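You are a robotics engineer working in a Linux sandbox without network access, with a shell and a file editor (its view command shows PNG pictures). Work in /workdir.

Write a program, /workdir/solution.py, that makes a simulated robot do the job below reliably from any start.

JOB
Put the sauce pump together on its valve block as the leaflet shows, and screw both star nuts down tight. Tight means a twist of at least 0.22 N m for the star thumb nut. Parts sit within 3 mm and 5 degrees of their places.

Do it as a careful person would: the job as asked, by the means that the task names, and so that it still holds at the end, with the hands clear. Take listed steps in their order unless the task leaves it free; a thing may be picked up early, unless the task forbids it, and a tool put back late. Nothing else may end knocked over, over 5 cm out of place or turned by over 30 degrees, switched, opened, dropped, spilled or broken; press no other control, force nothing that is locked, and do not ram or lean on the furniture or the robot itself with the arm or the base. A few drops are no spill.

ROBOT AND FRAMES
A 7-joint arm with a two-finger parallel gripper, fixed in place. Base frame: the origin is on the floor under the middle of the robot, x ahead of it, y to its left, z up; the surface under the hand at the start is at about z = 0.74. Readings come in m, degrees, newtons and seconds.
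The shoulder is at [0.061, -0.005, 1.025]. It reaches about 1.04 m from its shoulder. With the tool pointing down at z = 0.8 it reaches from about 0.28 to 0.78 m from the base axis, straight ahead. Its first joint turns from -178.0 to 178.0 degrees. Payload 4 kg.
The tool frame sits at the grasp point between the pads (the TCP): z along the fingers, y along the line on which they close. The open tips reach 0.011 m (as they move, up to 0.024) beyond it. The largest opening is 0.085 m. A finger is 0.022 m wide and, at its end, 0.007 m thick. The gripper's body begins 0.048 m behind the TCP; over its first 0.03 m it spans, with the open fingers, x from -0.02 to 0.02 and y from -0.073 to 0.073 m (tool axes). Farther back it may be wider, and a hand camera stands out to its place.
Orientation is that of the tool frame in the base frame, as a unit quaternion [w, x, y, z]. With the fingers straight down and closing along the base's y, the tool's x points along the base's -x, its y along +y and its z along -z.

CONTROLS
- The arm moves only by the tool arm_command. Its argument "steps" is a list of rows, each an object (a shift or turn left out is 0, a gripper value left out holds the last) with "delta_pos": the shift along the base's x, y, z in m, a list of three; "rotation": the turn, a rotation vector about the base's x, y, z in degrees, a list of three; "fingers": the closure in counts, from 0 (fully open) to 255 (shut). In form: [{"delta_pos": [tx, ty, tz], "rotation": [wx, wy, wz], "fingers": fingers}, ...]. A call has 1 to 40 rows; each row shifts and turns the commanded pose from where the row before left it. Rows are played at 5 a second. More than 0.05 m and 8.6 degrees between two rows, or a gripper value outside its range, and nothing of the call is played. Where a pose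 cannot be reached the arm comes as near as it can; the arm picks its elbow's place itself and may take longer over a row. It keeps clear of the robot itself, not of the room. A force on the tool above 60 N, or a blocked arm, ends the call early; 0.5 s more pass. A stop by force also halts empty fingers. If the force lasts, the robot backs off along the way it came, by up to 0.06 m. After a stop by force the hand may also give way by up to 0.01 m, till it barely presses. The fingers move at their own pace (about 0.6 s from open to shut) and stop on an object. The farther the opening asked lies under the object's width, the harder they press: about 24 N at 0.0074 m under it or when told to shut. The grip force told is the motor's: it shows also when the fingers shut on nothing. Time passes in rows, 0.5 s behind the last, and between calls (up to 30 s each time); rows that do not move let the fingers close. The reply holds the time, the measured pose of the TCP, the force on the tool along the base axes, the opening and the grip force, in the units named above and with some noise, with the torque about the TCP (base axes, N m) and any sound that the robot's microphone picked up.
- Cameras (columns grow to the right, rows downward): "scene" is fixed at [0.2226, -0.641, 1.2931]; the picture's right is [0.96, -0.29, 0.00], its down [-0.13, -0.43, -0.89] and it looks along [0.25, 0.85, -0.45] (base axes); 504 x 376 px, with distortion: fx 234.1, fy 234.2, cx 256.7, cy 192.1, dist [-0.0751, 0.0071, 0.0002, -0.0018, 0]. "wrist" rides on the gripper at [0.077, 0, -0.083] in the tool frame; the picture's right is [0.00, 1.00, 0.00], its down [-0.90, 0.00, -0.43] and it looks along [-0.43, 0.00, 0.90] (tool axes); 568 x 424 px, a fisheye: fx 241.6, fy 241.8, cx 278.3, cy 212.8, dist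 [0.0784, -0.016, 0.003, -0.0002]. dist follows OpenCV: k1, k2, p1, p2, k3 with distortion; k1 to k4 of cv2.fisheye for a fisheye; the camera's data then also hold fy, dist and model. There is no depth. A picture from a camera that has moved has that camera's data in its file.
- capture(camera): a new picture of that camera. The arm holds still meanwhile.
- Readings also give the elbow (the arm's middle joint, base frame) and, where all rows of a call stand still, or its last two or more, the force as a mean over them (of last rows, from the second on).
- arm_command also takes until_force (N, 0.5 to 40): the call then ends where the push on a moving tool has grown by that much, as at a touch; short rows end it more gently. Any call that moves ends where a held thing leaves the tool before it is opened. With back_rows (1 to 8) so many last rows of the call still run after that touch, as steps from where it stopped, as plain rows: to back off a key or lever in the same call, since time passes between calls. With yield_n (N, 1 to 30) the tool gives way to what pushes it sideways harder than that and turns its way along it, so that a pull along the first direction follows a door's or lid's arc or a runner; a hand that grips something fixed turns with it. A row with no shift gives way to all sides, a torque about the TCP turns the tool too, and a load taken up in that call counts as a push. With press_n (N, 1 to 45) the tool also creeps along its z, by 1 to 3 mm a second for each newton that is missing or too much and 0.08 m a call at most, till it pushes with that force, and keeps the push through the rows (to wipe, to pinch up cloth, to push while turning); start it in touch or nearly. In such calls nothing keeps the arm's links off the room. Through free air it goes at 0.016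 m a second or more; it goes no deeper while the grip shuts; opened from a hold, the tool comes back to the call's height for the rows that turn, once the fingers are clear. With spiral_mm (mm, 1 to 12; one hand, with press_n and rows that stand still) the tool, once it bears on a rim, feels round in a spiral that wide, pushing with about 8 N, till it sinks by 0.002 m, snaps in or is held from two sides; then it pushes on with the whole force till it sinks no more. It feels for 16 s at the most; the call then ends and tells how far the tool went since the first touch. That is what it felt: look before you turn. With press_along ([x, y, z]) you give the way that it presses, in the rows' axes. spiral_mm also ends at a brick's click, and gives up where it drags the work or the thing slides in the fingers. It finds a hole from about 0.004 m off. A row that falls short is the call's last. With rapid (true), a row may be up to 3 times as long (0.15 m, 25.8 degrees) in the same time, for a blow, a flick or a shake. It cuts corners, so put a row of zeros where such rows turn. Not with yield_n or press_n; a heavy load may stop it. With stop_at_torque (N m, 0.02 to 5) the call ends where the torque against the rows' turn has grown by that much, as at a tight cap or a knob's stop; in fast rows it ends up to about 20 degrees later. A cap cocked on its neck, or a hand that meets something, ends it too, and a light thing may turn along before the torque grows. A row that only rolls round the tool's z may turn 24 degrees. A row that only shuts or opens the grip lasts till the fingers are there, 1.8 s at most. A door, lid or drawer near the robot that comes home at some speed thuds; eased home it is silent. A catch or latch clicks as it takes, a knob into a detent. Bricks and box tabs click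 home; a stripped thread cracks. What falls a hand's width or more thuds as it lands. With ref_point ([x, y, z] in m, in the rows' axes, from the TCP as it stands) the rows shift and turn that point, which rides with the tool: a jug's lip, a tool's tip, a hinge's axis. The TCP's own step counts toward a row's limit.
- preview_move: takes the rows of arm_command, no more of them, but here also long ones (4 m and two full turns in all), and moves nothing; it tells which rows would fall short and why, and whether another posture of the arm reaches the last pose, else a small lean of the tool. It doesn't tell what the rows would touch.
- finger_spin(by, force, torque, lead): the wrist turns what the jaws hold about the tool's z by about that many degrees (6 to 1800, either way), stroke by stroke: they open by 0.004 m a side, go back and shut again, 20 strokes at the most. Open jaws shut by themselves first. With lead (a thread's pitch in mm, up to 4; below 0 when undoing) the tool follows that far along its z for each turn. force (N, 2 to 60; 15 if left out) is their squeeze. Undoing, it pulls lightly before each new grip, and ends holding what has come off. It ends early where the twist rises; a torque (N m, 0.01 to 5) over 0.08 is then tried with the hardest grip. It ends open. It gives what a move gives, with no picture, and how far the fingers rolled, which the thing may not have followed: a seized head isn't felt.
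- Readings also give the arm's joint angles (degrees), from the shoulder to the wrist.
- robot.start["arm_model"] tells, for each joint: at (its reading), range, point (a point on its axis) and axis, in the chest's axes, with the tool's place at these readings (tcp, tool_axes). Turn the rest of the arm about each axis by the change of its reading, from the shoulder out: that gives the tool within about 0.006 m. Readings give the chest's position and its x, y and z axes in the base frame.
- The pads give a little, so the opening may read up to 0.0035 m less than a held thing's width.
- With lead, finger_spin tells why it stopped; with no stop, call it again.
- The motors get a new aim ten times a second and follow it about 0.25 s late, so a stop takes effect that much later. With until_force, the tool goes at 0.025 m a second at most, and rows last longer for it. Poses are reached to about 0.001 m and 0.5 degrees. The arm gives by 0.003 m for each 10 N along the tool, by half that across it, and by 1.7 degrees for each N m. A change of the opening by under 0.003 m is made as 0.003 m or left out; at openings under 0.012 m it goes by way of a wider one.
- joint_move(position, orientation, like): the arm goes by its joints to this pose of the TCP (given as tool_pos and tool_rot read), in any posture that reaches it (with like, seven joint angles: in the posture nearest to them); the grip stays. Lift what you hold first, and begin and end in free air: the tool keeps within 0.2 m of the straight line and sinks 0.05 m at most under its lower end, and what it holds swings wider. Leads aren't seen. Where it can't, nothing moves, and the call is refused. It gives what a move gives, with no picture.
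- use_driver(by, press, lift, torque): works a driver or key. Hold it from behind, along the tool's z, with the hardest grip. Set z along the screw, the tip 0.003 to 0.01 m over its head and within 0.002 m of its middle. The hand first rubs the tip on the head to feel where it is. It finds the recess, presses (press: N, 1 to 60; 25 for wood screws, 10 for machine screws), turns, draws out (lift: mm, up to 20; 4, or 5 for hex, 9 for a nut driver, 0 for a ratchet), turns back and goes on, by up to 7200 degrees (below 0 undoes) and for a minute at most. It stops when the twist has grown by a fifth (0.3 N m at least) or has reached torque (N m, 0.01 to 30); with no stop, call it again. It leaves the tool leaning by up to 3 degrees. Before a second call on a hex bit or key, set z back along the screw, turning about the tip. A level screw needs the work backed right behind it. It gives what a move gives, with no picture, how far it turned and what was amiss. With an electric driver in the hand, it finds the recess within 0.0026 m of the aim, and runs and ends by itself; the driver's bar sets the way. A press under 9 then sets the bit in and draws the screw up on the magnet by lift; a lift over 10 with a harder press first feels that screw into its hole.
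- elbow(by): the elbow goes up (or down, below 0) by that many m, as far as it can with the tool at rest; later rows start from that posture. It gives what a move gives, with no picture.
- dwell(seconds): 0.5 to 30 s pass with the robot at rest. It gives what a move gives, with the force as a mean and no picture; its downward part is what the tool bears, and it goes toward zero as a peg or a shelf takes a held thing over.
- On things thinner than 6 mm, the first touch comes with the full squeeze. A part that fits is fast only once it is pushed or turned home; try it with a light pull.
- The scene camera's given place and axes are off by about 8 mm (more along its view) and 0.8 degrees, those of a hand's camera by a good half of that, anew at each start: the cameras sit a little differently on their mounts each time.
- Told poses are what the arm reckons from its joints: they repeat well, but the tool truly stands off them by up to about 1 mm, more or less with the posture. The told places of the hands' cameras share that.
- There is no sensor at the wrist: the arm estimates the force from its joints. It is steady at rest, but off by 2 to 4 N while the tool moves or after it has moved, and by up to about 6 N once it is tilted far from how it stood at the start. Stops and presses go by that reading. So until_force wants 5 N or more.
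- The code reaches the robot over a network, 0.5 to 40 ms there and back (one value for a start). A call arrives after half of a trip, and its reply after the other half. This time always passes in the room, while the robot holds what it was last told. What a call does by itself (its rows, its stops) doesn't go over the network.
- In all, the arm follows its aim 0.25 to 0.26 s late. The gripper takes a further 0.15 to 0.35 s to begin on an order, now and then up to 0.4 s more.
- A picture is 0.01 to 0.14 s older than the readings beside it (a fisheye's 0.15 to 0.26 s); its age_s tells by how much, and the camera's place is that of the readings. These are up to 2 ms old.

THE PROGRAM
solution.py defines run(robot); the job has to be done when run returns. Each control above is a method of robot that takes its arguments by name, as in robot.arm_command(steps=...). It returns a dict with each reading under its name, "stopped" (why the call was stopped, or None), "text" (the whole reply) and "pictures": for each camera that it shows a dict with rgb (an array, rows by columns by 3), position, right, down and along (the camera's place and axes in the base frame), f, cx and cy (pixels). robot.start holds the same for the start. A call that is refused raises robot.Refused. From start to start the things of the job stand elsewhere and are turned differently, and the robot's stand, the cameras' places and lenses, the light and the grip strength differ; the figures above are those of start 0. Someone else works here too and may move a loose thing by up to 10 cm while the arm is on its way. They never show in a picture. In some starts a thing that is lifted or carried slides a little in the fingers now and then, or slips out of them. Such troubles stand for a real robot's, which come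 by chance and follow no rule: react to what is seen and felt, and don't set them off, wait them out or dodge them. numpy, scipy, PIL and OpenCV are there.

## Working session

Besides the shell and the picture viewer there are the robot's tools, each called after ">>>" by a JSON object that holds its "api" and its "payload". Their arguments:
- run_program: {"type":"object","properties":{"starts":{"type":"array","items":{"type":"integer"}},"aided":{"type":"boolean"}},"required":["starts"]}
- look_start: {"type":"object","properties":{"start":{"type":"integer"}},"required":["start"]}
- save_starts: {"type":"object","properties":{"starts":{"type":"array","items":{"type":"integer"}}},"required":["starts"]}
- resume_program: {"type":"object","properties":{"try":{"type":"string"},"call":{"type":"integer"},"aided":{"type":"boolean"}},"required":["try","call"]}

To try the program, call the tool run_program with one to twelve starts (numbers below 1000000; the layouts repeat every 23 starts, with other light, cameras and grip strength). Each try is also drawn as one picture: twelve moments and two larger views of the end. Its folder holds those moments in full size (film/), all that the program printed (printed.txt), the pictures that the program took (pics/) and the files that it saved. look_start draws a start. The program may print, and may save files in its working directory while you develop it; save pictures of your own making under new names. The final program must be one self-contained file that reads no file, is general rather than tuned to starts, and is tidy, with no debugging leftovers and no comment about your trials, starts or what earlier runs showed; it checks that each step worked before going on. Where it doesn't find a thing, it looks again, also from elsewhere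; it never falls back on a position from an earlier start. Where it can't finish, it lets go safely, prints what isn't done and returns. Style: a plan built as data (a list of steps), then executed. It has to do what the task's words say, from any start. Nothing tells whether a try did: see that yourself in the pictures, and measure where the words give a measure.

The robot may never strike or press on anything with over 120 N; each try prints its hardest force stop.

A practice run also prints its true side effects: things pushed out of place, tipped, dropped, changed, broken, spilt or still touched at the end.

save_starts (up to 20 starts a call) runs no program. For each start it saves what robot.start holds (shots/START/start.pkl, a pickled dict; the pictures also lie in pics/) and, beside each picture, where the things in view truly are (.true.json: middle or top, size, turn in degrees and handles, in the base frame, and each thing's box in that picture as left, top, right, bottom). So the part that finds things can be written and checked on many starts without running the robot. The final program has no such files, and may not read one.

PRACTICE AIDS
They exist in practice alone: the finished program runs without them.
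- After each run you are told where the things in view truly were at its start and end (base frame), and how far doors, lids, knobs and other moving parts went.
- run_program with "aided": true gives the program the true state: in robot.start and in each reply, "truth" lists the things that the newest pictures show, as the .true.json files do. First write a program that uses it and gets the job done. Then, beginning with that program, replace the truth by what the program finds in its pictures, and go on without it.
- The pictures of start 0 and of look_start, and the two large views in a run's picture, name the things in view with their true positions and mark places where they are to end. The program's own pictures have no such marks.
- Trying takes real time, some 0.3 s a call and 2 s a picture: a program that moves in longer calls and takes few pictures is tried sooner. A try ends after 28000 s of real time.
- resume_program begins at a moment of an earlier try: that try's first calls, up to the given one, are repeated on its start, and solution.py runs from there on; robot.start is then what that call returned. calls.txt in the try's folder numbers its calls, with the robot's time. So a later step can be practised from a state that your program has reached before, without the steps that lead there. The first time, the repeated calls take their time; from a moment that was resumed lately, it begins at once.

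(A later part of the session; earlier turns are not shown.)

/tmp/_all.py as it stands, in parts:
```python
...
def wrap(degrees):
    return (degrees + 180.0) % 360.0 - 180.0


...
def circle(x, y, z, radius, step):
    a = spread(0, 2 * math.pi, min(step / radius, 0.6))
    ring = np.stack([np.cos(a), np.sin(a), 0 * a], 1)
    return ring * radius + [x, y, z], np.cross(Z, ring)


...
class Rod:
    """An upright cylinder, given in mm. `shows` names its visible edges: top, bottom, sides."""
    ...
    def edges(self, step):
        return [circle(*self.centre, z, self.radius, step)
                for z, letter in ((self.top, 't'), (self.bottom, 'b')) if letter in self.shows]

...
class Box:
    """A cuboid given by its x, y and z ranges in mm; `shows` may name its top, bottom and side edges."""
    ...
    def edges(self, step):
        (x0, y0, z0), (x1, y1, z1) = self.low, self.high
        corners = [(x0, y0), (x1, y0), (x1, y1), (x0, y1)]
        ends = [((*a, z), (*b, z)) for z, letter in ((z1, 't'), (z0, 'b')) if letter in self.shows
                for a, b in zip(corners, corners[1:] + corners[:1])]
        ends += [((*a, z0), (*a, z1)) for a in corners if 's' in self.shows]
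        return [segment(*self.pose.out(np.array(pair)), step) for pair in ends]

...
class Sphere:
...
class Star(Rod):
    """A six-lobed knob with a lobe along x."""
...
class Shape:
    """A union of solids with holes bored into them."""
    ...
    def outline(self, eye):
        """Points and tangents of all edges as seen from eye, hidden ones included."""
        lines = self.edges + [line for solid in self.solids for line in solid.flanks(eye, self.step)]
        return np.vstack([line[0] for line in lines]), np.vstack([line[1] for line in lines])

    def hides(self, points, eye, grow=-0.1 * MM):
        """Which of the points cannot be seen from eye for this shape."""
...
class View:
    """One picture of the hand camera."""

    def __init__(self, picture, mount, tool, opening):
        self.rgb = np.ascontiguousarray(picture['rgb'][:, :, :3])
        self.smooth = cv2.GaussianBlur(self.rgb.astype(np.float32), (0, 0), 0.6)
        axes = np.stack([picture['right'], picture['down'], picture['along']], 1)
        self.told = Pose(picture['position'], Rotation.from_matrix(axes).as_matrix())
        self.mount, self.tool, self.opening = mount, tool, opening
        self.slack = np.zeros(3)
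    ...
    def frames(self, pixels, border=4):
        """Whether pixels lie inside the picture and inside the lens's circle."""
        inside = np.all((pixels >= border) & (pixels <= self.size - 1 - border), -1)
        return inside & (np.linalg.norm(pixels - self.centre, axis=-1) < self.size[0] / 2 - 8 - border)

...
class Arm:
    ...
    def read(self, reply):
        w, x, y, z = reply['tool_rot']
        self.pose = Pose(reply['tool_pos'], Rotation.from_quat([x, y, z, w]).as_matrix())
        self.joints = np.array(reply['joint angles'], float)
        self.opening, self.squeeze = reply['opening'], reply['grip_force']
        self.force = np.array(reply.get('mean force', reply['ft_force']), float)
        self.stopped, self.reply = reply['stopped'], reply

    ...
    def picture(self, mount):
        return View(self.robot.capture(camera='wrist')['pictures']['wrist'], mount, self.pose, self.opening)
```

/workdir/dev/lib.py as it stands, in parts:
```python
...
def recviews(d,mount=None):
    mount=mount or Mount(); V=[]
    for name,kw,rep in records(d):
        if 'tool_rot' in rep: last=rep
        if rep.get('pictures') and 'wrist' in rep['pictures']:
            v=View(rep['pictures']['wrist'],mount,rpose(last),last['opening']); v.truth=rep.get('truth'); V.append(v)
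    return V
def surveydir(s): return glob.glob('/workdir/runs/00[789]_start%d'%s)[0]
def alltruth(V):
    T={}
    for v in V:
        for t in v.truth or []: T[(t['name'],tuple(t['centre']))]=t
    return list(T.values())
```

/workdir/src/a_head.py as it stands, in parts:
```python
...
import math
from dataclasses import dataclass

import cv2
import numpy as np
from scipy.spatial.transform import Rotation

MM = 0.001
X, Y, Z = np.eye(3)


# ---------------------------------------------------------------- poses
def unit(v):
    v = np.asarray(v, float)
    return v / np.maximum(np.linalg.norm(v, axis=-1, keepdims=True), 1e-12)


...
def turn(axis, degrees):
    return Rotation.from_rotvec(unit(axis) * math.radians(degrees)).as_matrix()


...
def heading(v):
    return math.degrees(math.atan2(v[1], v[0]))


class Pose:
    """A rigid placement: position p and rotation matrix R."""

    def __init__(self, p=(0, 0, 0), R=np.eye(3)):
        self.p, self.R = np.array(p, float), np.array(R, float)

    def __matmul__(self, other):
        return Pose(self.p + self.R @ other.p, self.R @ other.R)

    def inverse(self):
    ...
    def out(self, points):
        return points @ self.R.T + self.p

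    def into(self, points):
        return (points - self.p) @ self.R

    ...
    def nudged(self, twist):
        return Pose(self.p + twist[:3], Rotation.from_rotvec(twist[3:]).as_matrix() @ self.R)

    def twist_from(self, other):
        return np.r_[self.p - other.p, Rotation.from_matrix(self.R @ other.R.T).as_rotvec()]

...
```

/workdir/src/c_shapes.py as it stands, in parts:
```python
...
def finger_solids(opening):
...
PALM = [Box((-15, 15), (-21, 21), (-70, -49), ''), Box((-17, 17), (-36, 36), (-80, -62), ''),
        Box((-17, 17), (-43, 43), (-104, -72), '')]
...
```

View /workdir/view/b.png

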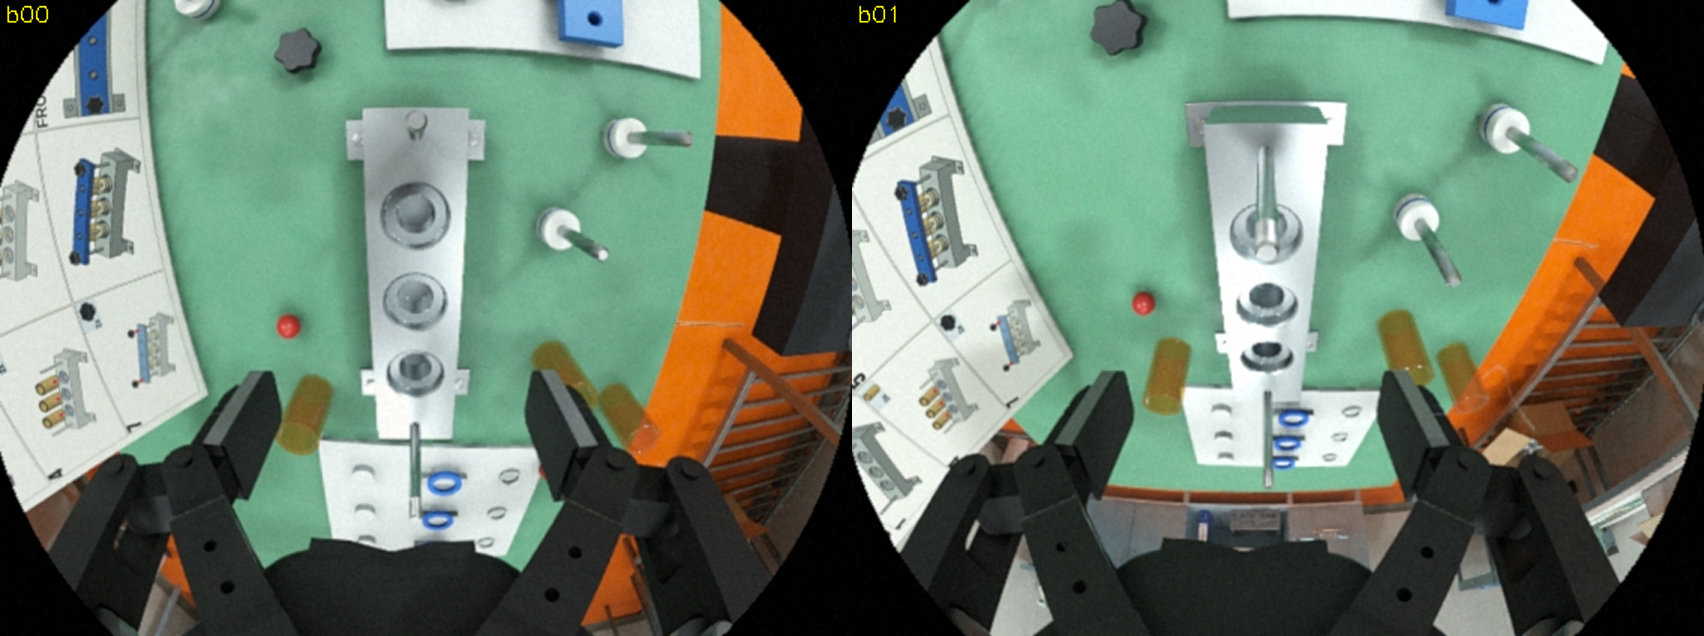

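```bash
cd /workdir && python3 - <<'EOF'
s=open('src/a_head.py').read()
s=s.replace("from dataclasses import dataclass\n","from dataclasses import dataclass, replace\nfrom functools import cached_property, lru_cache\n")
s=s.replace("from scipy.spatial.transform import Rotation\n","from scipy import fft\nfrom scipy.spatial.transform import Rotation\n")
s=s.replace("X, Y, Z = np.eye(3)\n","X, Y, Z = np.eye(3)\nTABLE = 0.74\n")
open('src/a_head.py','w').write(s)

s=open('src/c_shapes.py').read()
s+='''@lru_cache(64)
def gripper(opening):
    return Shape(finger_solids(opening) + PALM, step=40 * MM)


@dataclass(eq=False)
class Kind:
    """A sort of thing. Parts have their origin in the middle and z up as they are built in."""
    name: str
    shape: Shape
    repeat: float = 0        # degrees about z after which it looks the same; 0 for round things
    count: int = 1
    cues: tuple = ()         # (tint, heights over the table in mm, tilts it may then rest at)
    tint: str = None         # what its body looks like


CENTRES, STUDS = (-58, 0, 58), (-108, 108)
ROW = (-75, 0, 75)
BLOCK = Kind('valve block', Shape(
    [Box((-124, 124), (-31, 31), (25, 64), 't')]
    + [Box((s * 93, s * 123), (-31, 31), (0, 25), '') for s in (1, -1)]
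    + [Box((s * 93, s * 123), (-52, 52), (0, 3), 't') for s in (1, -1)]
    + [Rod(8, 64, 153, x, shows='s') for x in STUDS],
    [Rod(43.5, 53, 64, x, shows='t') for x in CENTRES] + [Rod(25, 30, 53, x, shows='t') for x in CENTRES],
    step=3 * MM), 180)
SEAL_BOARD = Kind('seal drain board', Shape(
    [Box((-120, 120), (-130, 130), (0, 8), 'tb')]
    + [Rod(24, 8, 14, x, -90, 't') for x in ROW] + [Rod(26, 8, 18, x, 81, 't') for x in ROW]
    + [Box((x - 5, x + 5), (-37, 13), (8, 18), 't') for x in ROW], step=4 * MM), 360)
PISTON_BOARD = Kind('piston drain board', Shape(
    [Box((-130, 130), (-130, 130), (0, 8), 'tb')]
    + [Rod(7, 8, 20, x, -90, 't') for x in (-45, 45)] + [Rod(40, 8, 20, x, 80, 't') for x in ROW]
    + [Box((x - 5, x + 5), (-45, 15), (8, 18), 't') for x in (-75, 75)], step=4 * MM), 360)
LEAFLET = Kind('leaflet', Shape(
    [Box((-210, 210), (0, 325), (-3, 0), 't', Pose([0, -0.096, 0.002], turn(X, 54)))], step=5 * MM), 360)

BALL = Kind('valve ball', Shape([Sphere(22)]), 0, 3, (('red', (15,), (0,)),), 'red')
RING = Kind('seal ring', Shape([Rod(39, -2.5, 2.5, shows='tb')], [Rod(25, -2.5, 2.5, shows='tb')]),
            0, 3, (('blue', (4, 20), (0,)),), 'blue')
CYLINDER = Kind('pump cylinder', Shape([Rod(40, -35, 35)], [Rod(31, -35, 35, shows='t')], step=3 * MM),
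                0, 3, (('amber', (25,), (0, 90)),), 'amber')
PISTON = Kind('piston', Shape([Rod(30.5, -44.5, -24.5), Rod(30.6, -35.5, -33, shows='tb'),
                               Rod(10, -24.5, 42.5, shows='s'), Rod(8, 42.5, 44.5, shows='t')]),
              0, 3, (('upright', (45, 60, 75), (0,)), ('bluish', (25,), (99, 88))))
YOKE = Kind('yoke bar', Shape([Box((-124, 124), (-23, 23), (-7, 7))],
                              [Rod(12, -7, 7, x, shows='t') for x in CENTRES]
                              + [Rod(9, -7, 7, x, shows='t') for x in STUDS], step=3 * MM),
            180, 1, (('blue', (20,), (0, 5, 11)),), 'blue')
NUT = Kind('star thumb nut', Shape([Star(33.5, 27, -2.5, 10), Rod(20.5, -10, -2.5, shows='bs')]),
           60, 2, (('dark', (14,), (0, 90, 180)),), 'dark')
PARTS = (YOKE, BALL, RING, CYLINDER, NUT, PISTON)


'''
open('src/c_shapes.py','w').write(s)
EOF
cat > src/d_view.py <<'EOF'
# ---------------------------------------------------------------- pictures

def ramp(x, zero, one):
    return np.clip((x - zero) / (one - zero), 0, 1)


def blur(image, sigma):
    return cv2.GaussianBlur(image, (0, 0), sigma)


def edge_field(image, faint):
    """Per pixel, the edge's doubled direction as a vector that saturates to length 1 above a faint slope."""
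    gx, gy = (cv2.Scharr(image, -1, *order) / 32 for order in ((1, 0), (0, 1)))
    xx, yy, xy = ((a * b).mean(2) for a, b in ((gx, gx), (gy, gy), (gx, gy)))
    return np.dstack([xx - yy, 2 * xy]) / (xx + yy + faint**2)[..., None]


def doubled(normals):
    return np.stack([normals[..., 0]**2 - normals[..., 1]**2, 2 * normals[..., 0] * normals[..., 1]], -1)


class Mount:
    """How the hand camera really sits, relative to its told place, and how it renders colours."""

    def __init__(self):
        self.error, self.gains = Pose(), np.ones(3, np.float32)

    def balance(self, image):
        r, g, b = image.transpose(2, 0, 1)
        table = (g > 1.15 * r) & (g > 1.05 * b) & (b > 0.6 * g) & (g > 80)
        if table.mean() > 0.05:
            self.gains = np.float32([115, 175, 142]) / np.median(image[table], 0)
        return image * self.gains


class View:
    """One picture of the hand camera."""

    def __init__(self, picture, mount, tool, opening):
        self.rgb = np.ascontiguousarray(picture['rgb'][:, :, :3])
        self.smooth = mount.balance(blur(self.rgb.astype(np.float32), 0.6))
        axes = np.stack([picture['right'], picture['down'], picture['along']], 1)
        self.told = Pose(picture['position'], Rotation.from_matrix(axes).as_matrix())
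        self.mount, self.tool, self.hand = mount, tool, gripper(round(opening, 3))
        self.focal = np.array([picture['f'], picture.get('fy', picture['f'])])
        self.centre = np.array([picture['cx'], picture['cy']])
        self.size = np.array(self.rgb.shape[1::-1])
        self.lens = np.array(picture.get('dist', np.zeros(4)), float)[:4]
        self.fields = {}

    @property
    def pose(self):
        return self.told @ self.mount.error

    def bend(self, theta):
        t = theta * theta
        return theta * (1 + t * (self.lens[0] + t * (self.lens[1] + t * (self.lens[2] + t * self.lens[3]))))

    def project(self, points):
        c = self.pose.into(points)
        off = np.maximum(np.hypot(c[..., 0], c[..., 1]), 1e-9)
        theta = np.minimum(np.arctan2(off, c[..., 2]), 1.6)
        return c[..., :2] * (self.bend(theta) / off)[..., None] * self.focal + self.centre

    def slopes(self, points):
        """Pixels per metre for shifts of the points along x, y and z."""
        pixels = self.project(points + 1e-5 * np.eye(4, 3)[:, None])
        return (pixels[:3] - pixels[3]) / 1e-5

    def rays(self, pixels):
        flat = (np.asarray(pixels, float) - self.centre) / self.focal
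        table = np.linspace(0, 1.6, 400)
        theta = np.interp(np.linalg.norm(flat, axis=-1), self.bend(table), table)[..., None]
        return np.concatenate([unit(flat) * np.sin(theta), np.cos(theta)], -1) @ self.pose.R.T

    def onto(self, pixels, z):
        rays, eye = self.rays(pixels), self.pose.p
        return eye + rays * ((z - eye[2]) / np.minimum(rays[..., 2], -1e-3))[..., None]

    def scale(self, points):
        """Pixels per mm at the points."""
        return self.focal[0] * MM / np.linalg.norm(points - self.pose.p, axis=-1)

    def frames(self, pixels, border=4):
        """Whether pixels lie inside the picture and inside the lens's circle."""
        inside = np.all((pixels >= border) & (pixels <= self.size - 1 - border), -1)
        return inside & (np.linalg.norm(pixels - self.centre, axis=-1) < self.size[0] / 2 - 8 - border)

    def behind_hand(self, points, grow=2 * MM):
        return self.hand.hides(self.tool.into(points), self.tool.into(self.pose.p), grow)

    def sample(self, image, pixels):
        flat = pixels.reshape(-1, 2).astype(np.float32)
        count = len(flat)
        flat = np.vstack([flat, np.zeros((1024 - count % 1024, 2), np.float32)]).reshape(-1, 1024, 2)
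        values = cv2.remap(image, flat, None, cv2.INTER_LINEAR)
        return values.reshape(-1, *image.shape[2:])[:count].reshape(pixels.shape[:-1] + image.shape[2:])

    def per_pixel(self, function):
        """An image of a smooth function of the pixel, worked out on every fourth one."""
        pixels = np.dstack(np.meshgrid(*(np.arange(1.5, n, 4) for n in self.size)))
        values = function(pixels.reshape(-1, 2)).astype(np.float32)
        return cv2.resize(values.reshape(*pixels.shape[:2], -1), tuple(self.size.tolist()))

    @cached_property
    def clear(self):
        """1 where the picture shows the room, 0 on the hand and outside the lens's circle."""
        return self.per_pixel(lambda p: self.frames(p) & ~self.behind_hand(self.pose.p + self.rays(p), 3 * MM))

    def field(self, scale):
        """The edge field, as coarse as suits things seen at that many pixels per mm."""
        level = 1 if scale < 1.0 else 2 if scale < 2.2 else 3
        if level not in self.fields:
            self.fields[level] = edge_field(blur(self.smooth, 0.7 * level - 0.6), 3.0 / level)
        return self.fields[level]

    @cached_property
    def tints(self):
        """How much each pixel looks like each sort of surface, from 0 to 1."""
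        image = self.smooth + 1
        r, g, b = image.transpose(2, 0, 1)
        across = self.per_pixel(lambda p: doubled(unit(self.project(self.pose.p + self.rays(p) + MM * Z) - p)))
        blueness = b - np.maximum(r, g)
        return {'green': ramp(r / g, 0.85, 0.75) * ramp(b / g, 0.97, 0.9) * ramp(b / g, 0.6, 0.68) * ramp(g, 60, 90),
                'red': ramp(g / r, 0.7, 0.55) * ramp((g - b) / r, 0.2, 0.1) * ramp(r, 50, 80),
                'blue': ramp(r / b, 0.75, 0.6) * ramp(g / b, 0.92, 0.8) * ramp(b, 45, 70),
                'amber': ramp(b / g, 0.85, 0.65) * ramp(r / g, 1.75, 1.55) * ramp(r / g, 0.75, 0.85) * ramp(g, 40, 60),
                'dark': ramp(image.max(2), 150, 115) * ramp(np.ptp(image, axis=2), 32, 20),
                'bluish': ramp(blur(np.maximum(blueness - blur(np.maximum(blueness, 0), 3), 0), 1.5), 0, 6) * (r > 90),
                'upright': np.maximum(-blur((self.field(0) * across).sum(2), 2), 0)}


def average(views, images, points):
    """The mean of the views' images at the points, nearer views counting more; 0 where none sees them."""
    total, weight = 0, 1e-3
    for view, image in zip(views, images):
        pixels = view.project(points)
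        share = view.sample(view.clear, pixels) * view.scale(points)**2
        total, weight = total + share * view.sample(image, pixels), weight + share
    return total / weight


def tinted(views, tint, points):
    return average(views, [view.tints[tint] for view in views], points)


EOF
cat > src/e_fit.py <<'EOF'
# ---------------------------------------------------------------- fitting shapes to pictures

@dataclass(eq=False)
class Thing:
    kind: Kind
    pose: Pose
    score: float = 0.0
    seated: bool = False

    @property
    def shape(self):
        return self.kind.shape

    @property
    def skin(self):
        return self.pose.out(self.shape.skin)


def visible_edges(thing, view, others=()):
    """The thing's edge points that this view shows: places, pixels, image normals and lengths in pixels."""
    eye = view.pose.p
    own, tangents = thing.shape.outline(thing.pose.into(eye))
    points = thing.pose.out(own)
    pixels = view.project(points)
    keep = np.flatnonzero(view.frames(pixels))
    keep = keep[~thing.shape.hides(own[keep], thing.pose.into(eye))]
    doubtful = view.sample(view.clear, pixels[keep]) < 0.99
    if doubtful.any():
        keep = np.delete(keep, np.flatnonzero(doubtful)[view.behind_hand(points[keep[doubtful]])])
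    sight = unit(thing.pose.p - eye)
    for other in others:
        aside = np.linalg.norm(np.cross(other.pose.p - eye, sight))
        if other is not thing and len(keep) and aside < other.shape.reach + thing.shape.reach:
            keep = keep[~other.shape.hides(other.pose.into(points[keep]), other.pose.into(eye))]
    along = view.project(points[keep] + 1e-4 * tangents[keep] @ thing.pose.R.T) - pixels[keep]
    lengths = np.linalg.norm(along, axis=1) * 1e4 * thing.shape.step
    return points[keep], pixels[keep], unit(along)[:, ::-1] * [1, -1], lengths


def find_edges(view, pixels, normals, reach):
    """For each edge point, the offset along its normal to the best step in the picture, and that step's size."""
    offsets = np.arange(-round(2 * reach) - 2, round(2 * reach) + 3) / 2
    line = pixels[:, None] + offsets[:, None] * normals[:, None]
    side = (normals[:, ::-1] * [1, -1])[:, None]
    profile = sum(view.sample(view.smooth, line + k * side) for k in (-1, 0, 1)) / 3
    step = np.sqrt(((profile[:, 2:] - profile[:, :-2])**2).mean(2))
    left, middle, right = step[:, :-2], step[:, 1:-1], step[:, 2:]
    offsets = offsets[2:-2]
    merit = np.where((middle >= left) & (middle > right), middle, 0) * np.exp(-0.7 * (offsets / reach)**2)
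    rows, best = np.arange(len(pixels)), merit.argmax(1)
    left, middle, right = left[rows, best], middle[rows, best], right[rows, best]
    fraction = np.clip((left - right) / np.minimum(left - 2 * middle + right, -1e-6) / 2, -0.5, 0.5)
    return offsets[best] + fraction / 2, np.where(merit[rows, best] > 0, middle, 0)


def nearest_views(views, point, count):
    """The views that show the point largest."""
    showing = [view for view in views if view.sample(view.clear, view.project(point[None]))[0] > 0.5]
    return sorted(showing, key=lambda view: -view.scale(point))[:count]


def agreement(thing, views, others=(), shifts=np.zeros((1, 3))):
    """How well the pictures' edges follow the thing's outline (-1 to 1) for each shift, and how much was seen."""
    total, weight = np.zeros(len(shifts)), 1e-6
    for view in views:
        points, pixels, normals, lengths = visible_edges(thing, view, others)
        if len(points):
            moved = pixels + np.tensordot(shifts, view.slopes(points), 1)
            field = view.sample(view.field(view.scale(thing.pose.p)), moved)
            total += (field * doubled(normals)).sum(2) @ lengths
            weight += lengths.sum()
    return total / weight, weight


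def latitude(shift, degrees, frame=np.eye(3)):
    """The information matrix of a pose known to so many mm and degrees along the frame's axes."""
    axes = np.kron(np.eye(2), frame)
    return axes @ np.diag(np.r_[np.multiply(shift, MM), np.radians(degrees)]**-2.0) @ axes.T


FLAT = latitude((30, 30, 0.05), (0.02, 0.02, 20))
LOOSE = latitude((15, 15, 3), (6, 6, 20))


def fit(things, priors, views, reaches, others=(), mount=None):
    """Moves the things (and the camera's mount, if given) until their outlines lie on the pictures' edges."""
    starts = [thing.pose for thing in things]
    size = 6 + 6 * len(things)
    for reach in reaches:
        matrix, vector = np.zeros((size, size)), np.zeros(size)
        known = [(latitude((5, 5, 5), (0.5, 0.5, 0.5)), mount.error.twist_from(Pose())) if mount
                 else (1e14 * np.eye(6), np.zeros(6))]
        known += [(prior, thing.pose.twist_from(start)) for prior, thing, start in zip(priors, things, starts)]
        for k, (prior, away) in enumerate(known):
            matrix[6 * k:6 * k + 6, 6 * k:6 * k + 6] += prior
            vector[6 * k:6 * k + 6] -= prior @ away
        for (k, thing), view in itertools.product(enumerate(things, 1), views):
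            points, pixels, normals, lengths = visible_edges(thing, view, others)
            if len(points) < 6:
                continue
            span = np.clip(reach * np.median(view.scale(points)), 1.5, 12)
            offsets, steps = find_edges(view, pixels, normals, span)
            weights = 4 * ramp(steps, 0, 10)**2 * ramp(lengths, 0, 3) / (1 + (offsets / (0.3 * span))**2)
            slope = (view.slopes(points) * normals).sum(2).T
            rows = np.hstack([-slope @ view.told.R, -np.cross(points - view.pose.p, slope) @ view.told.R,
                              slope, np.cross(points - thing.pose.p, slope)])
            where = np.r_[0:6, 6 * k:6 * k + 6]
            matrix[np.ix_(where, where)] += rows.T @ (rows * weights[:, None])
            vector[where] += rows.T @ (weights * offsets)
        change = np.linalg.solve(matrix, vector).reshape(-1, 6)
        if mount:
            mount.error = mount.error.nudged(change[0])
        for thing, twist in zip(things, change[1:]):
            thing.pose = thing.pose.nudged(twist)


class Grid:
    """Square cells over a stretch of the table's plane."""

    def __init__(self, low, high, cell):
        self.low, self.cell = np.array(low[:2]), cell
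        self.shape = tuple(np.ceil((np.array(high[:2]) - self.low) / cell).astype(int)[::-1] + 1)

    def points(self, height):
        rows, columns = np.indices(self.shape)
        return np.dstack([self.low[0] + columns * self.cell, self.low[1] + rows * self.cell,
                          np.full(self.shape, TABLE + height)])

    def cells(self, points):
        index = np.rint((points[..., :2] - self.low) / self.cell).astype(int)
        return np.clip(index[..., 1], 0, self.shape[0] - 1), np.clip(index[..., 0], 0, self.shape[1] - 1)

    def peaks(self, values, apart, least):
        """Places of the local maxima, highest first."""
        size = 2 * round(apart / self.cell) + 1
        tops = (values >= cv2.dilate(values, np.ones((size, size)))) & (values > least)
        return self.points(0)[tops][np.argsort(-values[tops])]


def match_from_above(kind, views, grid, allowed, count):
    """The likeliest places of a big upright thing, from its level edges laid over top views of the table."""
    points, tangents = kind.shape.outline(9 * Z)
    keep = (np.abs(tangents[:, 2]) < 0.01) & ~kind.shape.hides(points, 9 * Z)
    points, tangents = points[keep], tangents[keep]
    levels = np.round(points[:, 2] / 0.012).astype(int)
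    padded = Grid(grid.low, grid.low + grid.cell * (np.array(grid.shape[::-1]) + 40), grid.cell)
    size = [fft.next_fast_len(n) for n in padded.shape]
    spectra = {}
    for level in set(levels):
        plane = grid.points(points[levels == level, 2].mean())
        total, weight = 0, 0.03
        for view in views:
            pixels = view.project(plane)
            share = cv2.erode(view.sample(view.clear, pixels), None) * view.scale(plane)**3
            total = total + share[..., None] * edge_field(view.sample(blur(view.smooth, 0.8), pixels), 6.0)
            weight = weight + share
        field = blur((total / weight[..., None]).astype(np.float32), 0.7)
        spectra[level] = fft.fft2(field[..., 0] + 1j * field[..., 1], size)
    found = []
    for yaw in np.arange(0, kind.repeat, 3):
        cells = np.rint(points @ turn(Z, yaw).T / grid.cell).astype(int)
        turned = -doubled(tangents @ turn(Z, yaw).T) @ [1, 1j]
        product = 0
        for level, spectrum in spectra.items():
            stamp = np.zeros(size, np.complex64)
            np.add.at(stamp, (cells[levels == level, 1], cells[levels == level, 0]), turned[levels == level])
            product = product + spectrum * fft.fft2(stamp).conj()
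        score = fft.ifft2(product).real[:grid.shape[0], :grid.shape[1]] * allowed / len(points)
        best = np.unravel_index(score.argmax(), score.shape)
        found.append(Thing(kind, Pose([*(grid.low + grid.cell * np.array(best[::-1])), TABLE], turn(Z, yaw)), score[best]))
    tops = [b for a, b, c in zip(found[-1:] + found, found, found[1:] + found[:1]) if b.score >= max(a.score, c.score)]
    return sorted(tops, key=lambda thing: -thing.score)[:count]


EOF
cat > /tmp/a.py <<'EOF'
exec(open('/workdir/dev/lib.py').read())
def table(views):
    grid=Grid((-0.5,-1.2),(1.3,1.2),0.01)
    g=(tinted(views,'green',grid.points(0))>0.5).astype(np.uint8)
    g=cv2.morphologyEx(g,cv2.MORPH_OPEN,np.ones((3,3)))
    pts=grid.points(0)[g>0][:,:2].astype(np.float32)
    return cv2.minAreaRect(pts),pts
for s in range(23,46):
    t0=time.time()
    V=recviews(surveydir(s)); m=V[0].mount; T=alltruth(V)
    rect,pts=table(V); box=cv2.boxPoints(rect)
    grid=Grid(box.min(0)-0.03,box.max(0)+0.03,0.004)
    c=match_from_above(BLOCK,V,grid,1,3); sc=[round(float(x.score),2) for x in c]
    b=c[0]; p0=b.pose.p
    fit([b],[FLAT],V,(10,10,7,5,3,2,2),mount=m)
    print(s,np.round(rect[0],2),np.round(rect[1],2),round(rect[2]),sc,b.pose.p[:2],'%.1f'%heading(b.pose.R[:,0]),'agr %.2f'%agreement(b,V)[0][0],(m.error.twist_from(Pose())*[1000,1000,1000,57.3,57.3,57.3]).round(1),'%.1fs'%(time.time()-t0))
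EOF
python3 /tmp/a.py
```

```text
23 [0.72 0.12] [0.69 1.19] 1 [0.43, 0.17, 0.13] [0.644  0.1201] 90.0 agr 0.74 [-1.1  1.6  4.9 -0.3  0.   0.4] 1.5s
24 [0.57 0.39] [0.69 1.19] 45 [0.56, 0.18, 0.14] [0.5129 0.3294] 135.0 agr 0.80 [ 0.9  3.3 -0.6  0.3  0.   0.2] 2.4s
25 [0.67 0.12] [1.18 0.68] 90 [0.41, 0.18, 0.14] [0.5943 0.1192] 90.0 agr 0.78 [-1.6  2.6 -5.2 -0.1  0.1 -0.5] 1.6s
26 [0.58 0.22] [1.19 0.69] 90 [0.53, 0.16, 0.12] [0.4957 0.2211] 90.1 agr 0.78 [0.  5.1 1.1 0.3 0.  0.2] 2.0s
27 [0.67 0.11] [0.68 1.2 ] 1 [0.33, 0.18, 0.18] [0.5881 0.1218] 90.4 agr 0.50 [-9.2 -1.2  0.8 -0.2  1.5 -0.4] 1.6s
28 [0.67 0.07] [1.18 0.68] 90 [0.48, 0.13, 0.11] [0.5942 0.0708] 90.0 agr 0.79 [ 2.3  1.2 -8.4  0.1 -0.1  0.1] 1.6s
29 [0.73 0.12] [1.2  0.69] 90 [0.39, 0.15, 0.12] [0.6449 0.1201] 90.0 agr 0.74 [-2.9 -1.3 -1.6 -0.2 -0.2  0.7] 1.5s
30 [ 0.21 -0.57] [0.68 1.19] 90 [0.5, 0.15, 0.12] [ 0.2191 -0.4953] -0.1 agr 0.76 [ 1.3  5.5 -2.4  0.   0.1  0.5] 1.7s
31 [0.62 0.17] [1.2 0.7] 90 [0.43, 0.16, 0.15] [0.5449 0.169 ] 90.0 agr 0.79 [ 1.7  5.6  5.2  0.  -0.3  0.3] 1.8s
32 [0.57 0.38] [0.69 1.2 ] 45 [0.55, 0.12, 0.12] [0.5127 0.3292] 135.0 agr 0.78 [ 1.9  1.8 -0.3  0.4 -0.1 -0.3] 2.2s
33 [0.72 0.07] [1.18 0.68] 90 [0.51, 0.12, 0.12] [0.6431 0.0693] 90.0 agr 0.78 [-0.8  1.  -1.8 -0.3  0.2 -0.1] 1.6s
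34 [0.67 0.12] [1.18 0.68] 90 [0.54, 0.18, 0.13] [0.5954 0.1207] 90.0 agr 0.77 [ 2.7  4.7 -2.2  0.4 -0.1  0.1] 1.6s
35 [0.62 0.07] [1.18 0.68] 90 [0.53, 0.13, 0.13] [0.544  0.0712] 90.1 agr 0.77 [-0.8 -0.3 -0.4 -0.   0.4 -0.1] 2.1s
36 [0.57 0.38] [0.68 1.19] 45 [0.28, 0.18, 0.16] [0.5185 0.3325] 134.9 agr 0.41 [13.1  5.  -8.   0.2 -1.5 -0. ] 2.4s
37 [0.57 0.38] [0.68 1.19] 45 [0.51, 0.17, 0.16] [0.5127 0.3289] 135.0 agr 0.80 [ 1.3  1.7 -6.2  0.1 -0.2  0.2] 2.4s
38 [ 0.72 -0.08] [1.18 0.68] 90 [0.49, 0.16, 0.12] [ 0.6461 -0.0807] 90.0 agr 0.76 [ 4.6  3.4 -4.7 -0.4 -0.2  0.2] 1.6s
39 [0.57 0.22] [0.7 1.2] 0 [0.49, 0.16, 0.12] [0.4945 0.2207] 90.0 agr 0.80 [ 2.   0.7  1.7 -0.5 -0.6 -0.2] 2.0s
40 [0.67 0.11] [1.19 0.68] 90 [0.32, 0.16, 0.11] [0.5999 0.1195] 89.7 agr 0.48 [ 9.   4.5 -7.7  0.2 -1.1  0.1] 1.6s
41 [0.62 0.07] [1.19 0.68] 90 [0.35, 0.16, 0.11] [0.5444 0.0707] 90.1 agr 0.79 [ 2.6 -4.2 -3.5  0.   0.3  0.4] 1.9s
42 [0.58 0.22] [1.18 0.69] 90 [0.53, 0.16, 0.15] [0.4928 0.2187] 89.9 agr 0.75 [-5.4  1.2  2.1 -0.   0.3  0.6] 2.0s
43 [0.67 0.17] [0.69 1.18] 0 [0.48, 0.17, 0.13] [0.595  0.1699] 90.0 agr 0.76 [-4.2  2.4 -0.4  0.1  0.3 -0.1] 1.5s
44 [ 0.68 -0.02] [1.19 0.69] 90 [0.38, 0.15, 0.14] [ 0.594  -0.0299] 90.0 agr 0.77 [-2.6  3.7 -0.6 -0.1 -0.1  0.1] 1.7s
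45 [0.68 0.27] [1.19 0.69] 90 [0.41, 0.18, 0.15] [0.595  0.2668] 89.6 agr 0.60 [ 4.6 -2.1  3.1  0.2 -0.9 -0.1] 1.5s
```

```bash
cd /workdir && cat > /tmp/a.py <<'EOF'
exec(open('/workdir/dev/lib.py').read())
def table(views):
    grid=Grid((-0.5,-1.2),(1.3,1.2),0.01)
    g=(tinted(views,'green',grid.points(0))>0.5).astype(np.uint8)
    g=cv2.morphologyEx(g,cv2.MORPH_OPEN,np.ones((3,3)))
    pts=grid.points(0)[g>0][:,:2].astype(np.float32)
    return cv2.minAreaRect(pts),pts
out={}
for s in range(23,46):
    t0=time.time()
    V=recviews(surveydir(s)); m=V[0].mount; T=alltruth(V)
    rect,pts=table(V); box=cv2.boxPoints(rect)
    grid=Grid(box.min(0)-0.03,box.max(0)+0.03,0.004)
    b0=match_from_above(BLOCK,V,grid,1,3)[0]; R=[]
    for guess in itertools.product((-4*MM,4*MM),repeat=3):
        b=replace(b0); m.error=Pose(guess)
        fit([b],[FLAT],V,(9,7,5,3,2),mount=m); R.append((agreement(b,V)[0][0],b,m.error))
    _,b,m.error=max(R,key=lambda r:r[0]); line=''
    F=[b]
    for kind in (PISTON_BOARD,SEAL_BOARD,LEAFLET):
        C=match_from_above(kind,V,grid,1,5); sc=[round(float(c.score),2) for c in C]
        for c in C: fit([c],[FLAT],V,(8,5,3,2),F); c.score=agreement(c,V,F)[0][0]
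        c=max(C,key=lambda c:c.score); F.append(c)
        tt=[t for t in T if t['name']==kind.name]; err=None
        if tt:
            t=min(tt,key=lambda t:np.linalg.norm(t['centre'][:2]-c.pose.p[:2])); err=(((t['centre'][:2]-c.pose.p[:2])*1000).round(),round(wrap(t['yaw']-heading(c.pose.R[:,0]))))
        line+='\n    %s %s %s %s'%(kind.name[:6],sc[:3],[round(float(c.score),2) for c in C],err)
    print(s,np.round([r[0] for r in R],2),b.pose.p[:2],(m.error.twist_from(Pose())*[1000,1000,1000,57.3,57.3,57.3]).round(1),'%.1fs'%(time.time()-t0),line)
    out[s]=(m.error.p,m.error.R,[(f.pose.p,f.pose.R) for f in F])
pickle.dump(out,open('/tmp/fix.pkl','wb'))
EOF
python3 /tmp/a.py
```

```text
23 [0.28 0.73 0.45 0.74 0.47 0.63 0.74 0.74] [0.644  0.1201] [-1.2  1.3  4.6 -0.3  0.1  0.3] 4.5s 
    piston [0.53, 0.47, 0.46] [0.68, 0.61, 0.61, 0.56, 0.36] (array([1., 0.]), -1)
    seal d [0.47, 0.39, 0.35] [0.66, 0.54, 0.47, 0.47, 0.09] (array([ 1., -0.]), 0)
    leafle [0.64, 0.5, 0.43] [0.42, 0.14, 0.33, 0.32, 0.06] (array([494., 169.]), 0)
24 [0.67 0.8  0.8  0.8  0.74 0.8  0.8  0.76] [0.5129 0.3294] [ 0.8  3.3 -0.7  0.2  0.   0.2] 7.3s 
    piston [0.57, 0.42, 0.41] [0.69, 0.55, 0.54, 0.53, 0.49] (array([ 0., -0.]), 0)
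    seal d [0.51, 0.45, 0.35] [0.71, 0.6, 0.48, 0.46, 0.45] (array([-0., -0.]), 0)
    leafle [0.58, 0.52, 0.46] [0.45, 0.39, 0.32, 0.41, 0.33] (array([-224.,  617.]), -79)
25 [0.59 0.6  0.78 0.78 0.36 0.22 0.78 0.38] [0.5943 0.1192] [-1.6  2.7 -5.2 -0.1  0.1 -0.5] 5.6s 
    piston [0.57, 0.49, 0.48] [0.73, 0.62, 0.62, 0.6, 0.16] (array([0., 1.]), 0)
    seal d [0.51, 0.44, 0.35] [0.7, 0.58, 0.46, 0.42, 0.12] (array([1., 3.]), 0)
    leafle [0.54, 0.43, 0.42] [0.3, 0.13, 0.34, 0.29, 0.51] (array([-2., 16.]), 0)
26 [0.44 0.78 0.78 0.78 0.62 0.74 0.78 0.78] [0.4957 0.2211] [0.1 4.9 1.1 0.3 0.  0.2] 6.5s 
    piston [0.55, 0.44, 0.43] [0.68, 0.56, 0.56, 0.54, 0.09] (array([-1., -1.]), 0)
    seal d [0.53, 0.45, 0.3] [0.71, 0.59, 0.45, 0.43, 0.08] (array([-0., -1.]), 0)
    leafle [0.46, 0.45, 0.45] [0.34, 0.3, 0.61, 0.35, 0.16] (array([-1.,  5.]), 0)
27 [0.21 0.43 0.37 0.45 0.38 0.32 0.49 0.53] [0.5898 0.1203] [-7.8  3.7  1.5  0.   1.5  0.2] 4.8s 
    piston [0.61, 0.48, 0.48] [0.64, 0.53, 0.52, 0.51, 0.42] (array([ 2., -1.]), -1)
    seal d [0.48, 0.44, 0.41] [0.61, 0.56, 0.45, 0.43, 0.38] (array([4., 1.]), 0)
    leafle [0.54, 0.44, 0.43] [0.33, 0.31, 0.34, 0.27, 0.14] (array([338., 514.]), -87)
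28 [0.79 0.79 0.76 0.58 0.79 0.44 0.79 0.41] [0.5943 0.0708] [ 2.1  1.1 -8.3  0.1 -0.1  0.1] 4.8s 
    piston [0.53, 0.42, 0.4] [0.61, 0.49, 0.5, 0.48, 0.48] (array([0., 1.]), 0)
    seal d [0.5, 0.43, 0.42] [0.71, 0.56, 0.54, 0.5, 0.35] (array([ 1., -1.]), 0)
    leafle [0.53, 0.44, 0.43] [0.32, 0.28, 0.24, 0.46, 0.19] (array([302., 569.]), -91)
29 [0.74 0.73 0.66 0.64 0.58 0.32 0.52 0.21] [0.6449 0.1202] [-2.9 -1.5 -1.6 -0.2 -0.2  0.6] 4.7s 
    piston [0.53, 0.42, 0.42] [0.69, 0.57, 0.58, 0.53, 0.5] (array([0., 0.]), 0)
    seal d [0.5, 0.44, 0.31] [0.72, 0.59, 0.42, 0.47, 0.46] (array([ 0., -0.]), 0)
    leafle [0.59, 0.43, 0.4] [0.41, 0.33, 0.32, 0.17, 0.28] (array([442.,  42.]), 8)
30 [0.26 0.6  0.73 0.76 0.57 0.54 0.76 0.76] [ 0.2191 -0.4953] [ 1.4  5.3 -2.5  0.   0.1  0.4] 5.1s 
    piston [0.63, 0.48, 0.48] [0.72, 0.56, 0.57, 0.57, 0.44] (array([ 1., -1.]), 0)
    seal d [0.52, 0.43, 0.41] [0.68, 0.55, 0.48, 0.45, 0.38] (array([1., 1.]), 1)
    leafle [0.49, 0.48, 0.46] [0.36, 0.35, 0.28, 0.25, 0.08] (array([  90., -467.]), 1)
31 [0.27 0.49 0.4  0.79 0.51 0.52 0.79 0.79] [0.5449 0.169 ] [ 1.7  5.5  5.2  0.  -0.3  0.3] 6.0s 
    piston [0.57, 0.47, 0.45] [0.69, 0.58, 0.58, 0.54, 0.42] (array([1., 1.]), 0)
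    seal d [0.53, 0.45, 0.29] [0.74, 0.59, 0.43, 0.42, 0.21] (array([-0.,  1.]), 0)
    leafle [0.52, 0.49, 0.44] [0.43, 0.39, 0.34, 0.14, 0.19] (array([ 304., -330.]), -90)
32 [0.78 0.78 0.66 0.78 0.78 0.78 0.79 0.67] [0.5127 0.3292] [ 1.9  1.7 -0.4  0.4 -0.1 -0.3] 6.8s 
    piston [0.56, 0.43, 0.43] [0.69, 0.56, 0.58, 0.54, 0.26] (array([-0., -0.]), 0)
    seal d [0.55, 0.44, 0.31] [0.72, 0.6, 0.44, 0.44, 0.29] (array([-0., -0.]), 0)
    leafle [0.6, 0.57, 0.52] [0.39, 0.68, 0.41, 0.33, 0.35] (array([-256.,  519.]), -90)
33 [0.62 0.71 0.78 0.78 0.62 0.29 0.78 0.77] [0.643  0.0693] [-0.9  1.1 -1.8 -0.3  0.2 -0.1] 5.1s 
    piston [0.57, 0.46, 0.45] [0.65, 0.56, 0.56, 0.54, 0.14] (array([2., 0.]), 0)
    seal d [0.47, 0.41, 0.34] [0.72, 0.62, 0.42, 0.41, 0.14] (array([1., 2.]), -1)
    leafle [0.63, 0.49, 0.45] [0.36, 0.27, 0.41, 0.14, 0.12] (array([334., 464.]), -89)
34 [0.61 0.76 0.77 0.76 0.76 0.76 0.77 0.77] [0.5954 0.1207] [ 2.7  4.6 -2.3  0.4 -0.1  0.1] 5.0s 
    piston [0.56, 0.5, 0.5] [0.7, 0.63, 0.64, 0.59, 0.22] (array([-1., -1.]), 0)
    seal d [0.51, 0.44, 0.36] [0.69, 0.57, 0.47, 0.5, 0.2] (array([-1., -0.]), 0)
    leafle [0.56, 0.45, 0.4] [0.33, 0.38, 0.31, 0.13, 0.26] (array([190., -27.]), -179)
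35 [0.47 0.76 0.53 0.71 0.74 0.76 0.77 0.77] [0.5438 0.0711] [-0.5  1.1 -0.3  0.1  0.4 -0.1] 6.7s 
    piston [0.67, 0.52, 0.51] [0.78, 0.64, 0.63, 0.63, 0.5] (array([ 1., -1.]), 0)
    seal d [0.54, 0.44, 0.41] [0.72, 0.58, 0.54, 0.51, 0.49] (array([ 2., -0.]), 0)
    leafle [0.51, 0.47, 0.46] [0.39, 0.37, 0.25, 0.27, 0.04] (array([462.,  90.]), -4)
36 [0.32 0.32 0.61 0.32 0.32 0.11 0.47 0.21] [0.5147 0.3284] [ 5.4  1.1 -8.6 -0.5 -1.1 -0.5] 6.6s 
    piston [0.54, 0.41, 0.41] [0.6, 0.47, 0.48, 0.47, 0.43] (array([ 1., -1.]), 1)
    seal d [0.48, 0.43, 0.39] [0.6, 0.49, 0.47, 0.45, 0.32] (array([-2.,  0.]), 0)
    leafle [0.56, 0.47, 0.47] [0.54, 0.31, 0.4, 0.3, 0.52] (array([-119.,  566.]), -90)
37 [0.8  0.8  0.8  0.63 0.8  0.25 0.8  0.39] [0.5127 0.3289] [ 1.3  1.7 -6.1  0.1 -0.2  0.2] 6.3s 
    piston [0.62, 0.48, 0.47] [0.74, 0.64, 0.62, 0.61, 0.29] (array([ 0., -0.]), 0)
    seal d [0.57, 0.45, 0.33] [0.73, 0.6, 0.5, 0.47, 0.32] (array([-0., -0.]), 0)
    leafle [0.59, 0.57, 0.47] [0.37, 0.57, 0.43, 0.32, 0.3] (array([-194.,  581.]), -86)
38 [0.41 0.58 0.75 0.76 0.56 0.6  0.76 0.75] [ 0.646  -0.0808] [ 4.4  3.5 -4.5 -0.4 -0.2  0.3] 4.4s 
    piston [0.54, 0.42, 0.41] [0.7, 0.59, 0.43, 0.58, 0.46] (array([0., 1.]), 0)
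    seal d [0.52, 0.44, 0.36] [0.71, 0.59, 0.53, 0.5, 0.45] (array([-2.,  0.]), 0)
    leafle [0.56, 0.43, 0.37] [0.4, 0.23, 0.2, 0.43, 0.12] (array([ -50., -467.]), 176)
39 [0.5  0.75 0.8  0.8  0.47 0.29 0.8  0.8 ] [0.4945 0.2207] [ 2.3  0.9  1.7 -0.4 -0.6 -0.2] 5.4s 
    piston [0.62, 0.48, 0.47] [0.71, 0.58, 0.57, 0.57, 0.13] (array([ 0., -1.]), 0)
    seal d [0.51, 0.43, 0.32] [0.68, 0.55, 0.42, 0.43, 0.14] (array([0., 0.]), 0)
    leafle [0.56, 0.54, 0.53] [0.37, 0.33, 0.32, 0.32, 0.13] (array([470., 203.]), 1)
40 [0.56 0.4  0.7  0.38 0.35 0.1  0.44 0.09] [0.5954 0.1184] [ 0.9  3.6 -8.7  0.  -0.6  0.1] 4.7s 
    piston [0.56, 0.5, 0.46] [0.65, 0.59, 0.56, 0.52, 0.53] (array([ 0., -0.]), 0)
    seal d [0.51, 0.45, 0.34] [0.68, 0.55, 0.44, 0.42, 0.42] (array([-1.,  2.]), 0)
    leafle [0.55, 0.45, 0.41] [0.36, 0.28, 0.14, 0.32, 0.22] (array([458., -98.]), 6)
41 [0.38 0.73 0.19 0.29 0.79 0.78 0.56 0.36] [0.5444 0.0711] [ 2.6 -4.1 -4.3  0.1  0.3  0.5] 5.5s 
    piston [0.55, 0.48, 0.48] [0.68, 0.62, 0.62, 0.56, 0.11] (array([ 0., -1.]), 0)
    seal d [0.51, 0.44, 0.36] [0.72, 0.59, 0.48, 0.47, 0.08] (array([ 1., -1.]), 0)
    leafle [0.56, 0.45, 0.44] [0.37, 0.57, 0.4, 0.28, 0.41] (array([ 1., -4.]), 0)
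42 [0.76 0.76 0.75 0.76 0.61 0.62 0.75 0.61] [0.4928 0.2187] [-5.   1.2  2.5 -0.   0.2  0.6] 5.8s 
    piston [0.59, 0.45, 0.44] [0.69, 0.57, 0.57, 0.56, 0.44] (array([3., 0.]), 0)
    seal d [0.5, 0.43, 0.42] [0.69, 0.55, 0.53, 0.49, 0.48] (array([2., 2.]), 0)
    leafle [0.54, 0.52, 0.47] [0.15, 0.31, 0.28, 0.36, 0.28] (array([455., 160.]), -3)
43 [0.68 0.76 0.76 0.76 0.51 0.32 0.76 0.53] [0.595  0.1699] [-4.2  2.4 -0.2  0.1  0.3 -0.1] 4.1s 
    piston [0.64, 0.51, 0.5] [0.76, 0.66, 0.65, 0.64, 0.11] (array([-0., -0.]), 0)
    seal d [0.46, 0.42, 0.35] [0.69, 0.59, 0.45, 0.45, 0.1] (array([ 0., -0.]), 0)
    leafle [0.53, 0.53, 0.49] [0.26, 0.43, 0.32, 0.25, 0.27] (array([113., 383.]), -91)
44 [0.52 0.49 0.77 0.77 0.44 0.14 0.72 0.35] [ 0.594  -0.0299] [-2.5  3.8 -0.5 -0.1 -0.1  0.1] 5.0s 
    piston [0.54, 0.42, 0.42] [0.69, 0.61, 0.59, 0.56, 0.14] (array([1., 0.]), 0)
    seal d [0.49, 0.42, 0.3] [0.71, 0.59, 0.48, 0.48, 0.15] (array([1., 0.]), 0)
    leafle [0.59, 0.58, 0.46] [0.59, 0.29, 0.37, 0.35, 0.04] (array([368., 469.]), -90)
45 [0.58 0.66 0.34 0.51 0.57 0.52 0.46 0.47] [0.5942 0.2683] [ 2.5 -1.4  2.4  0.5 -0.6  0.1] 4.4s 
    piston [0.6, 0.47, 0.46] [0.66, 0.55, 0.55, 0.52, 0.48] (array([ 1., -1.]), 0)
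    seal d [0.48, 0.43, 0.31] [0.62, 0.51, 0.38, 0.38, 0.23] (array([1., 2.]), 0)
    leafle [0.62, 0.49, 0.44] [0.66, 0.29, 0.24, 0.35, 0.37] (array([2., 2.]), 0)
```

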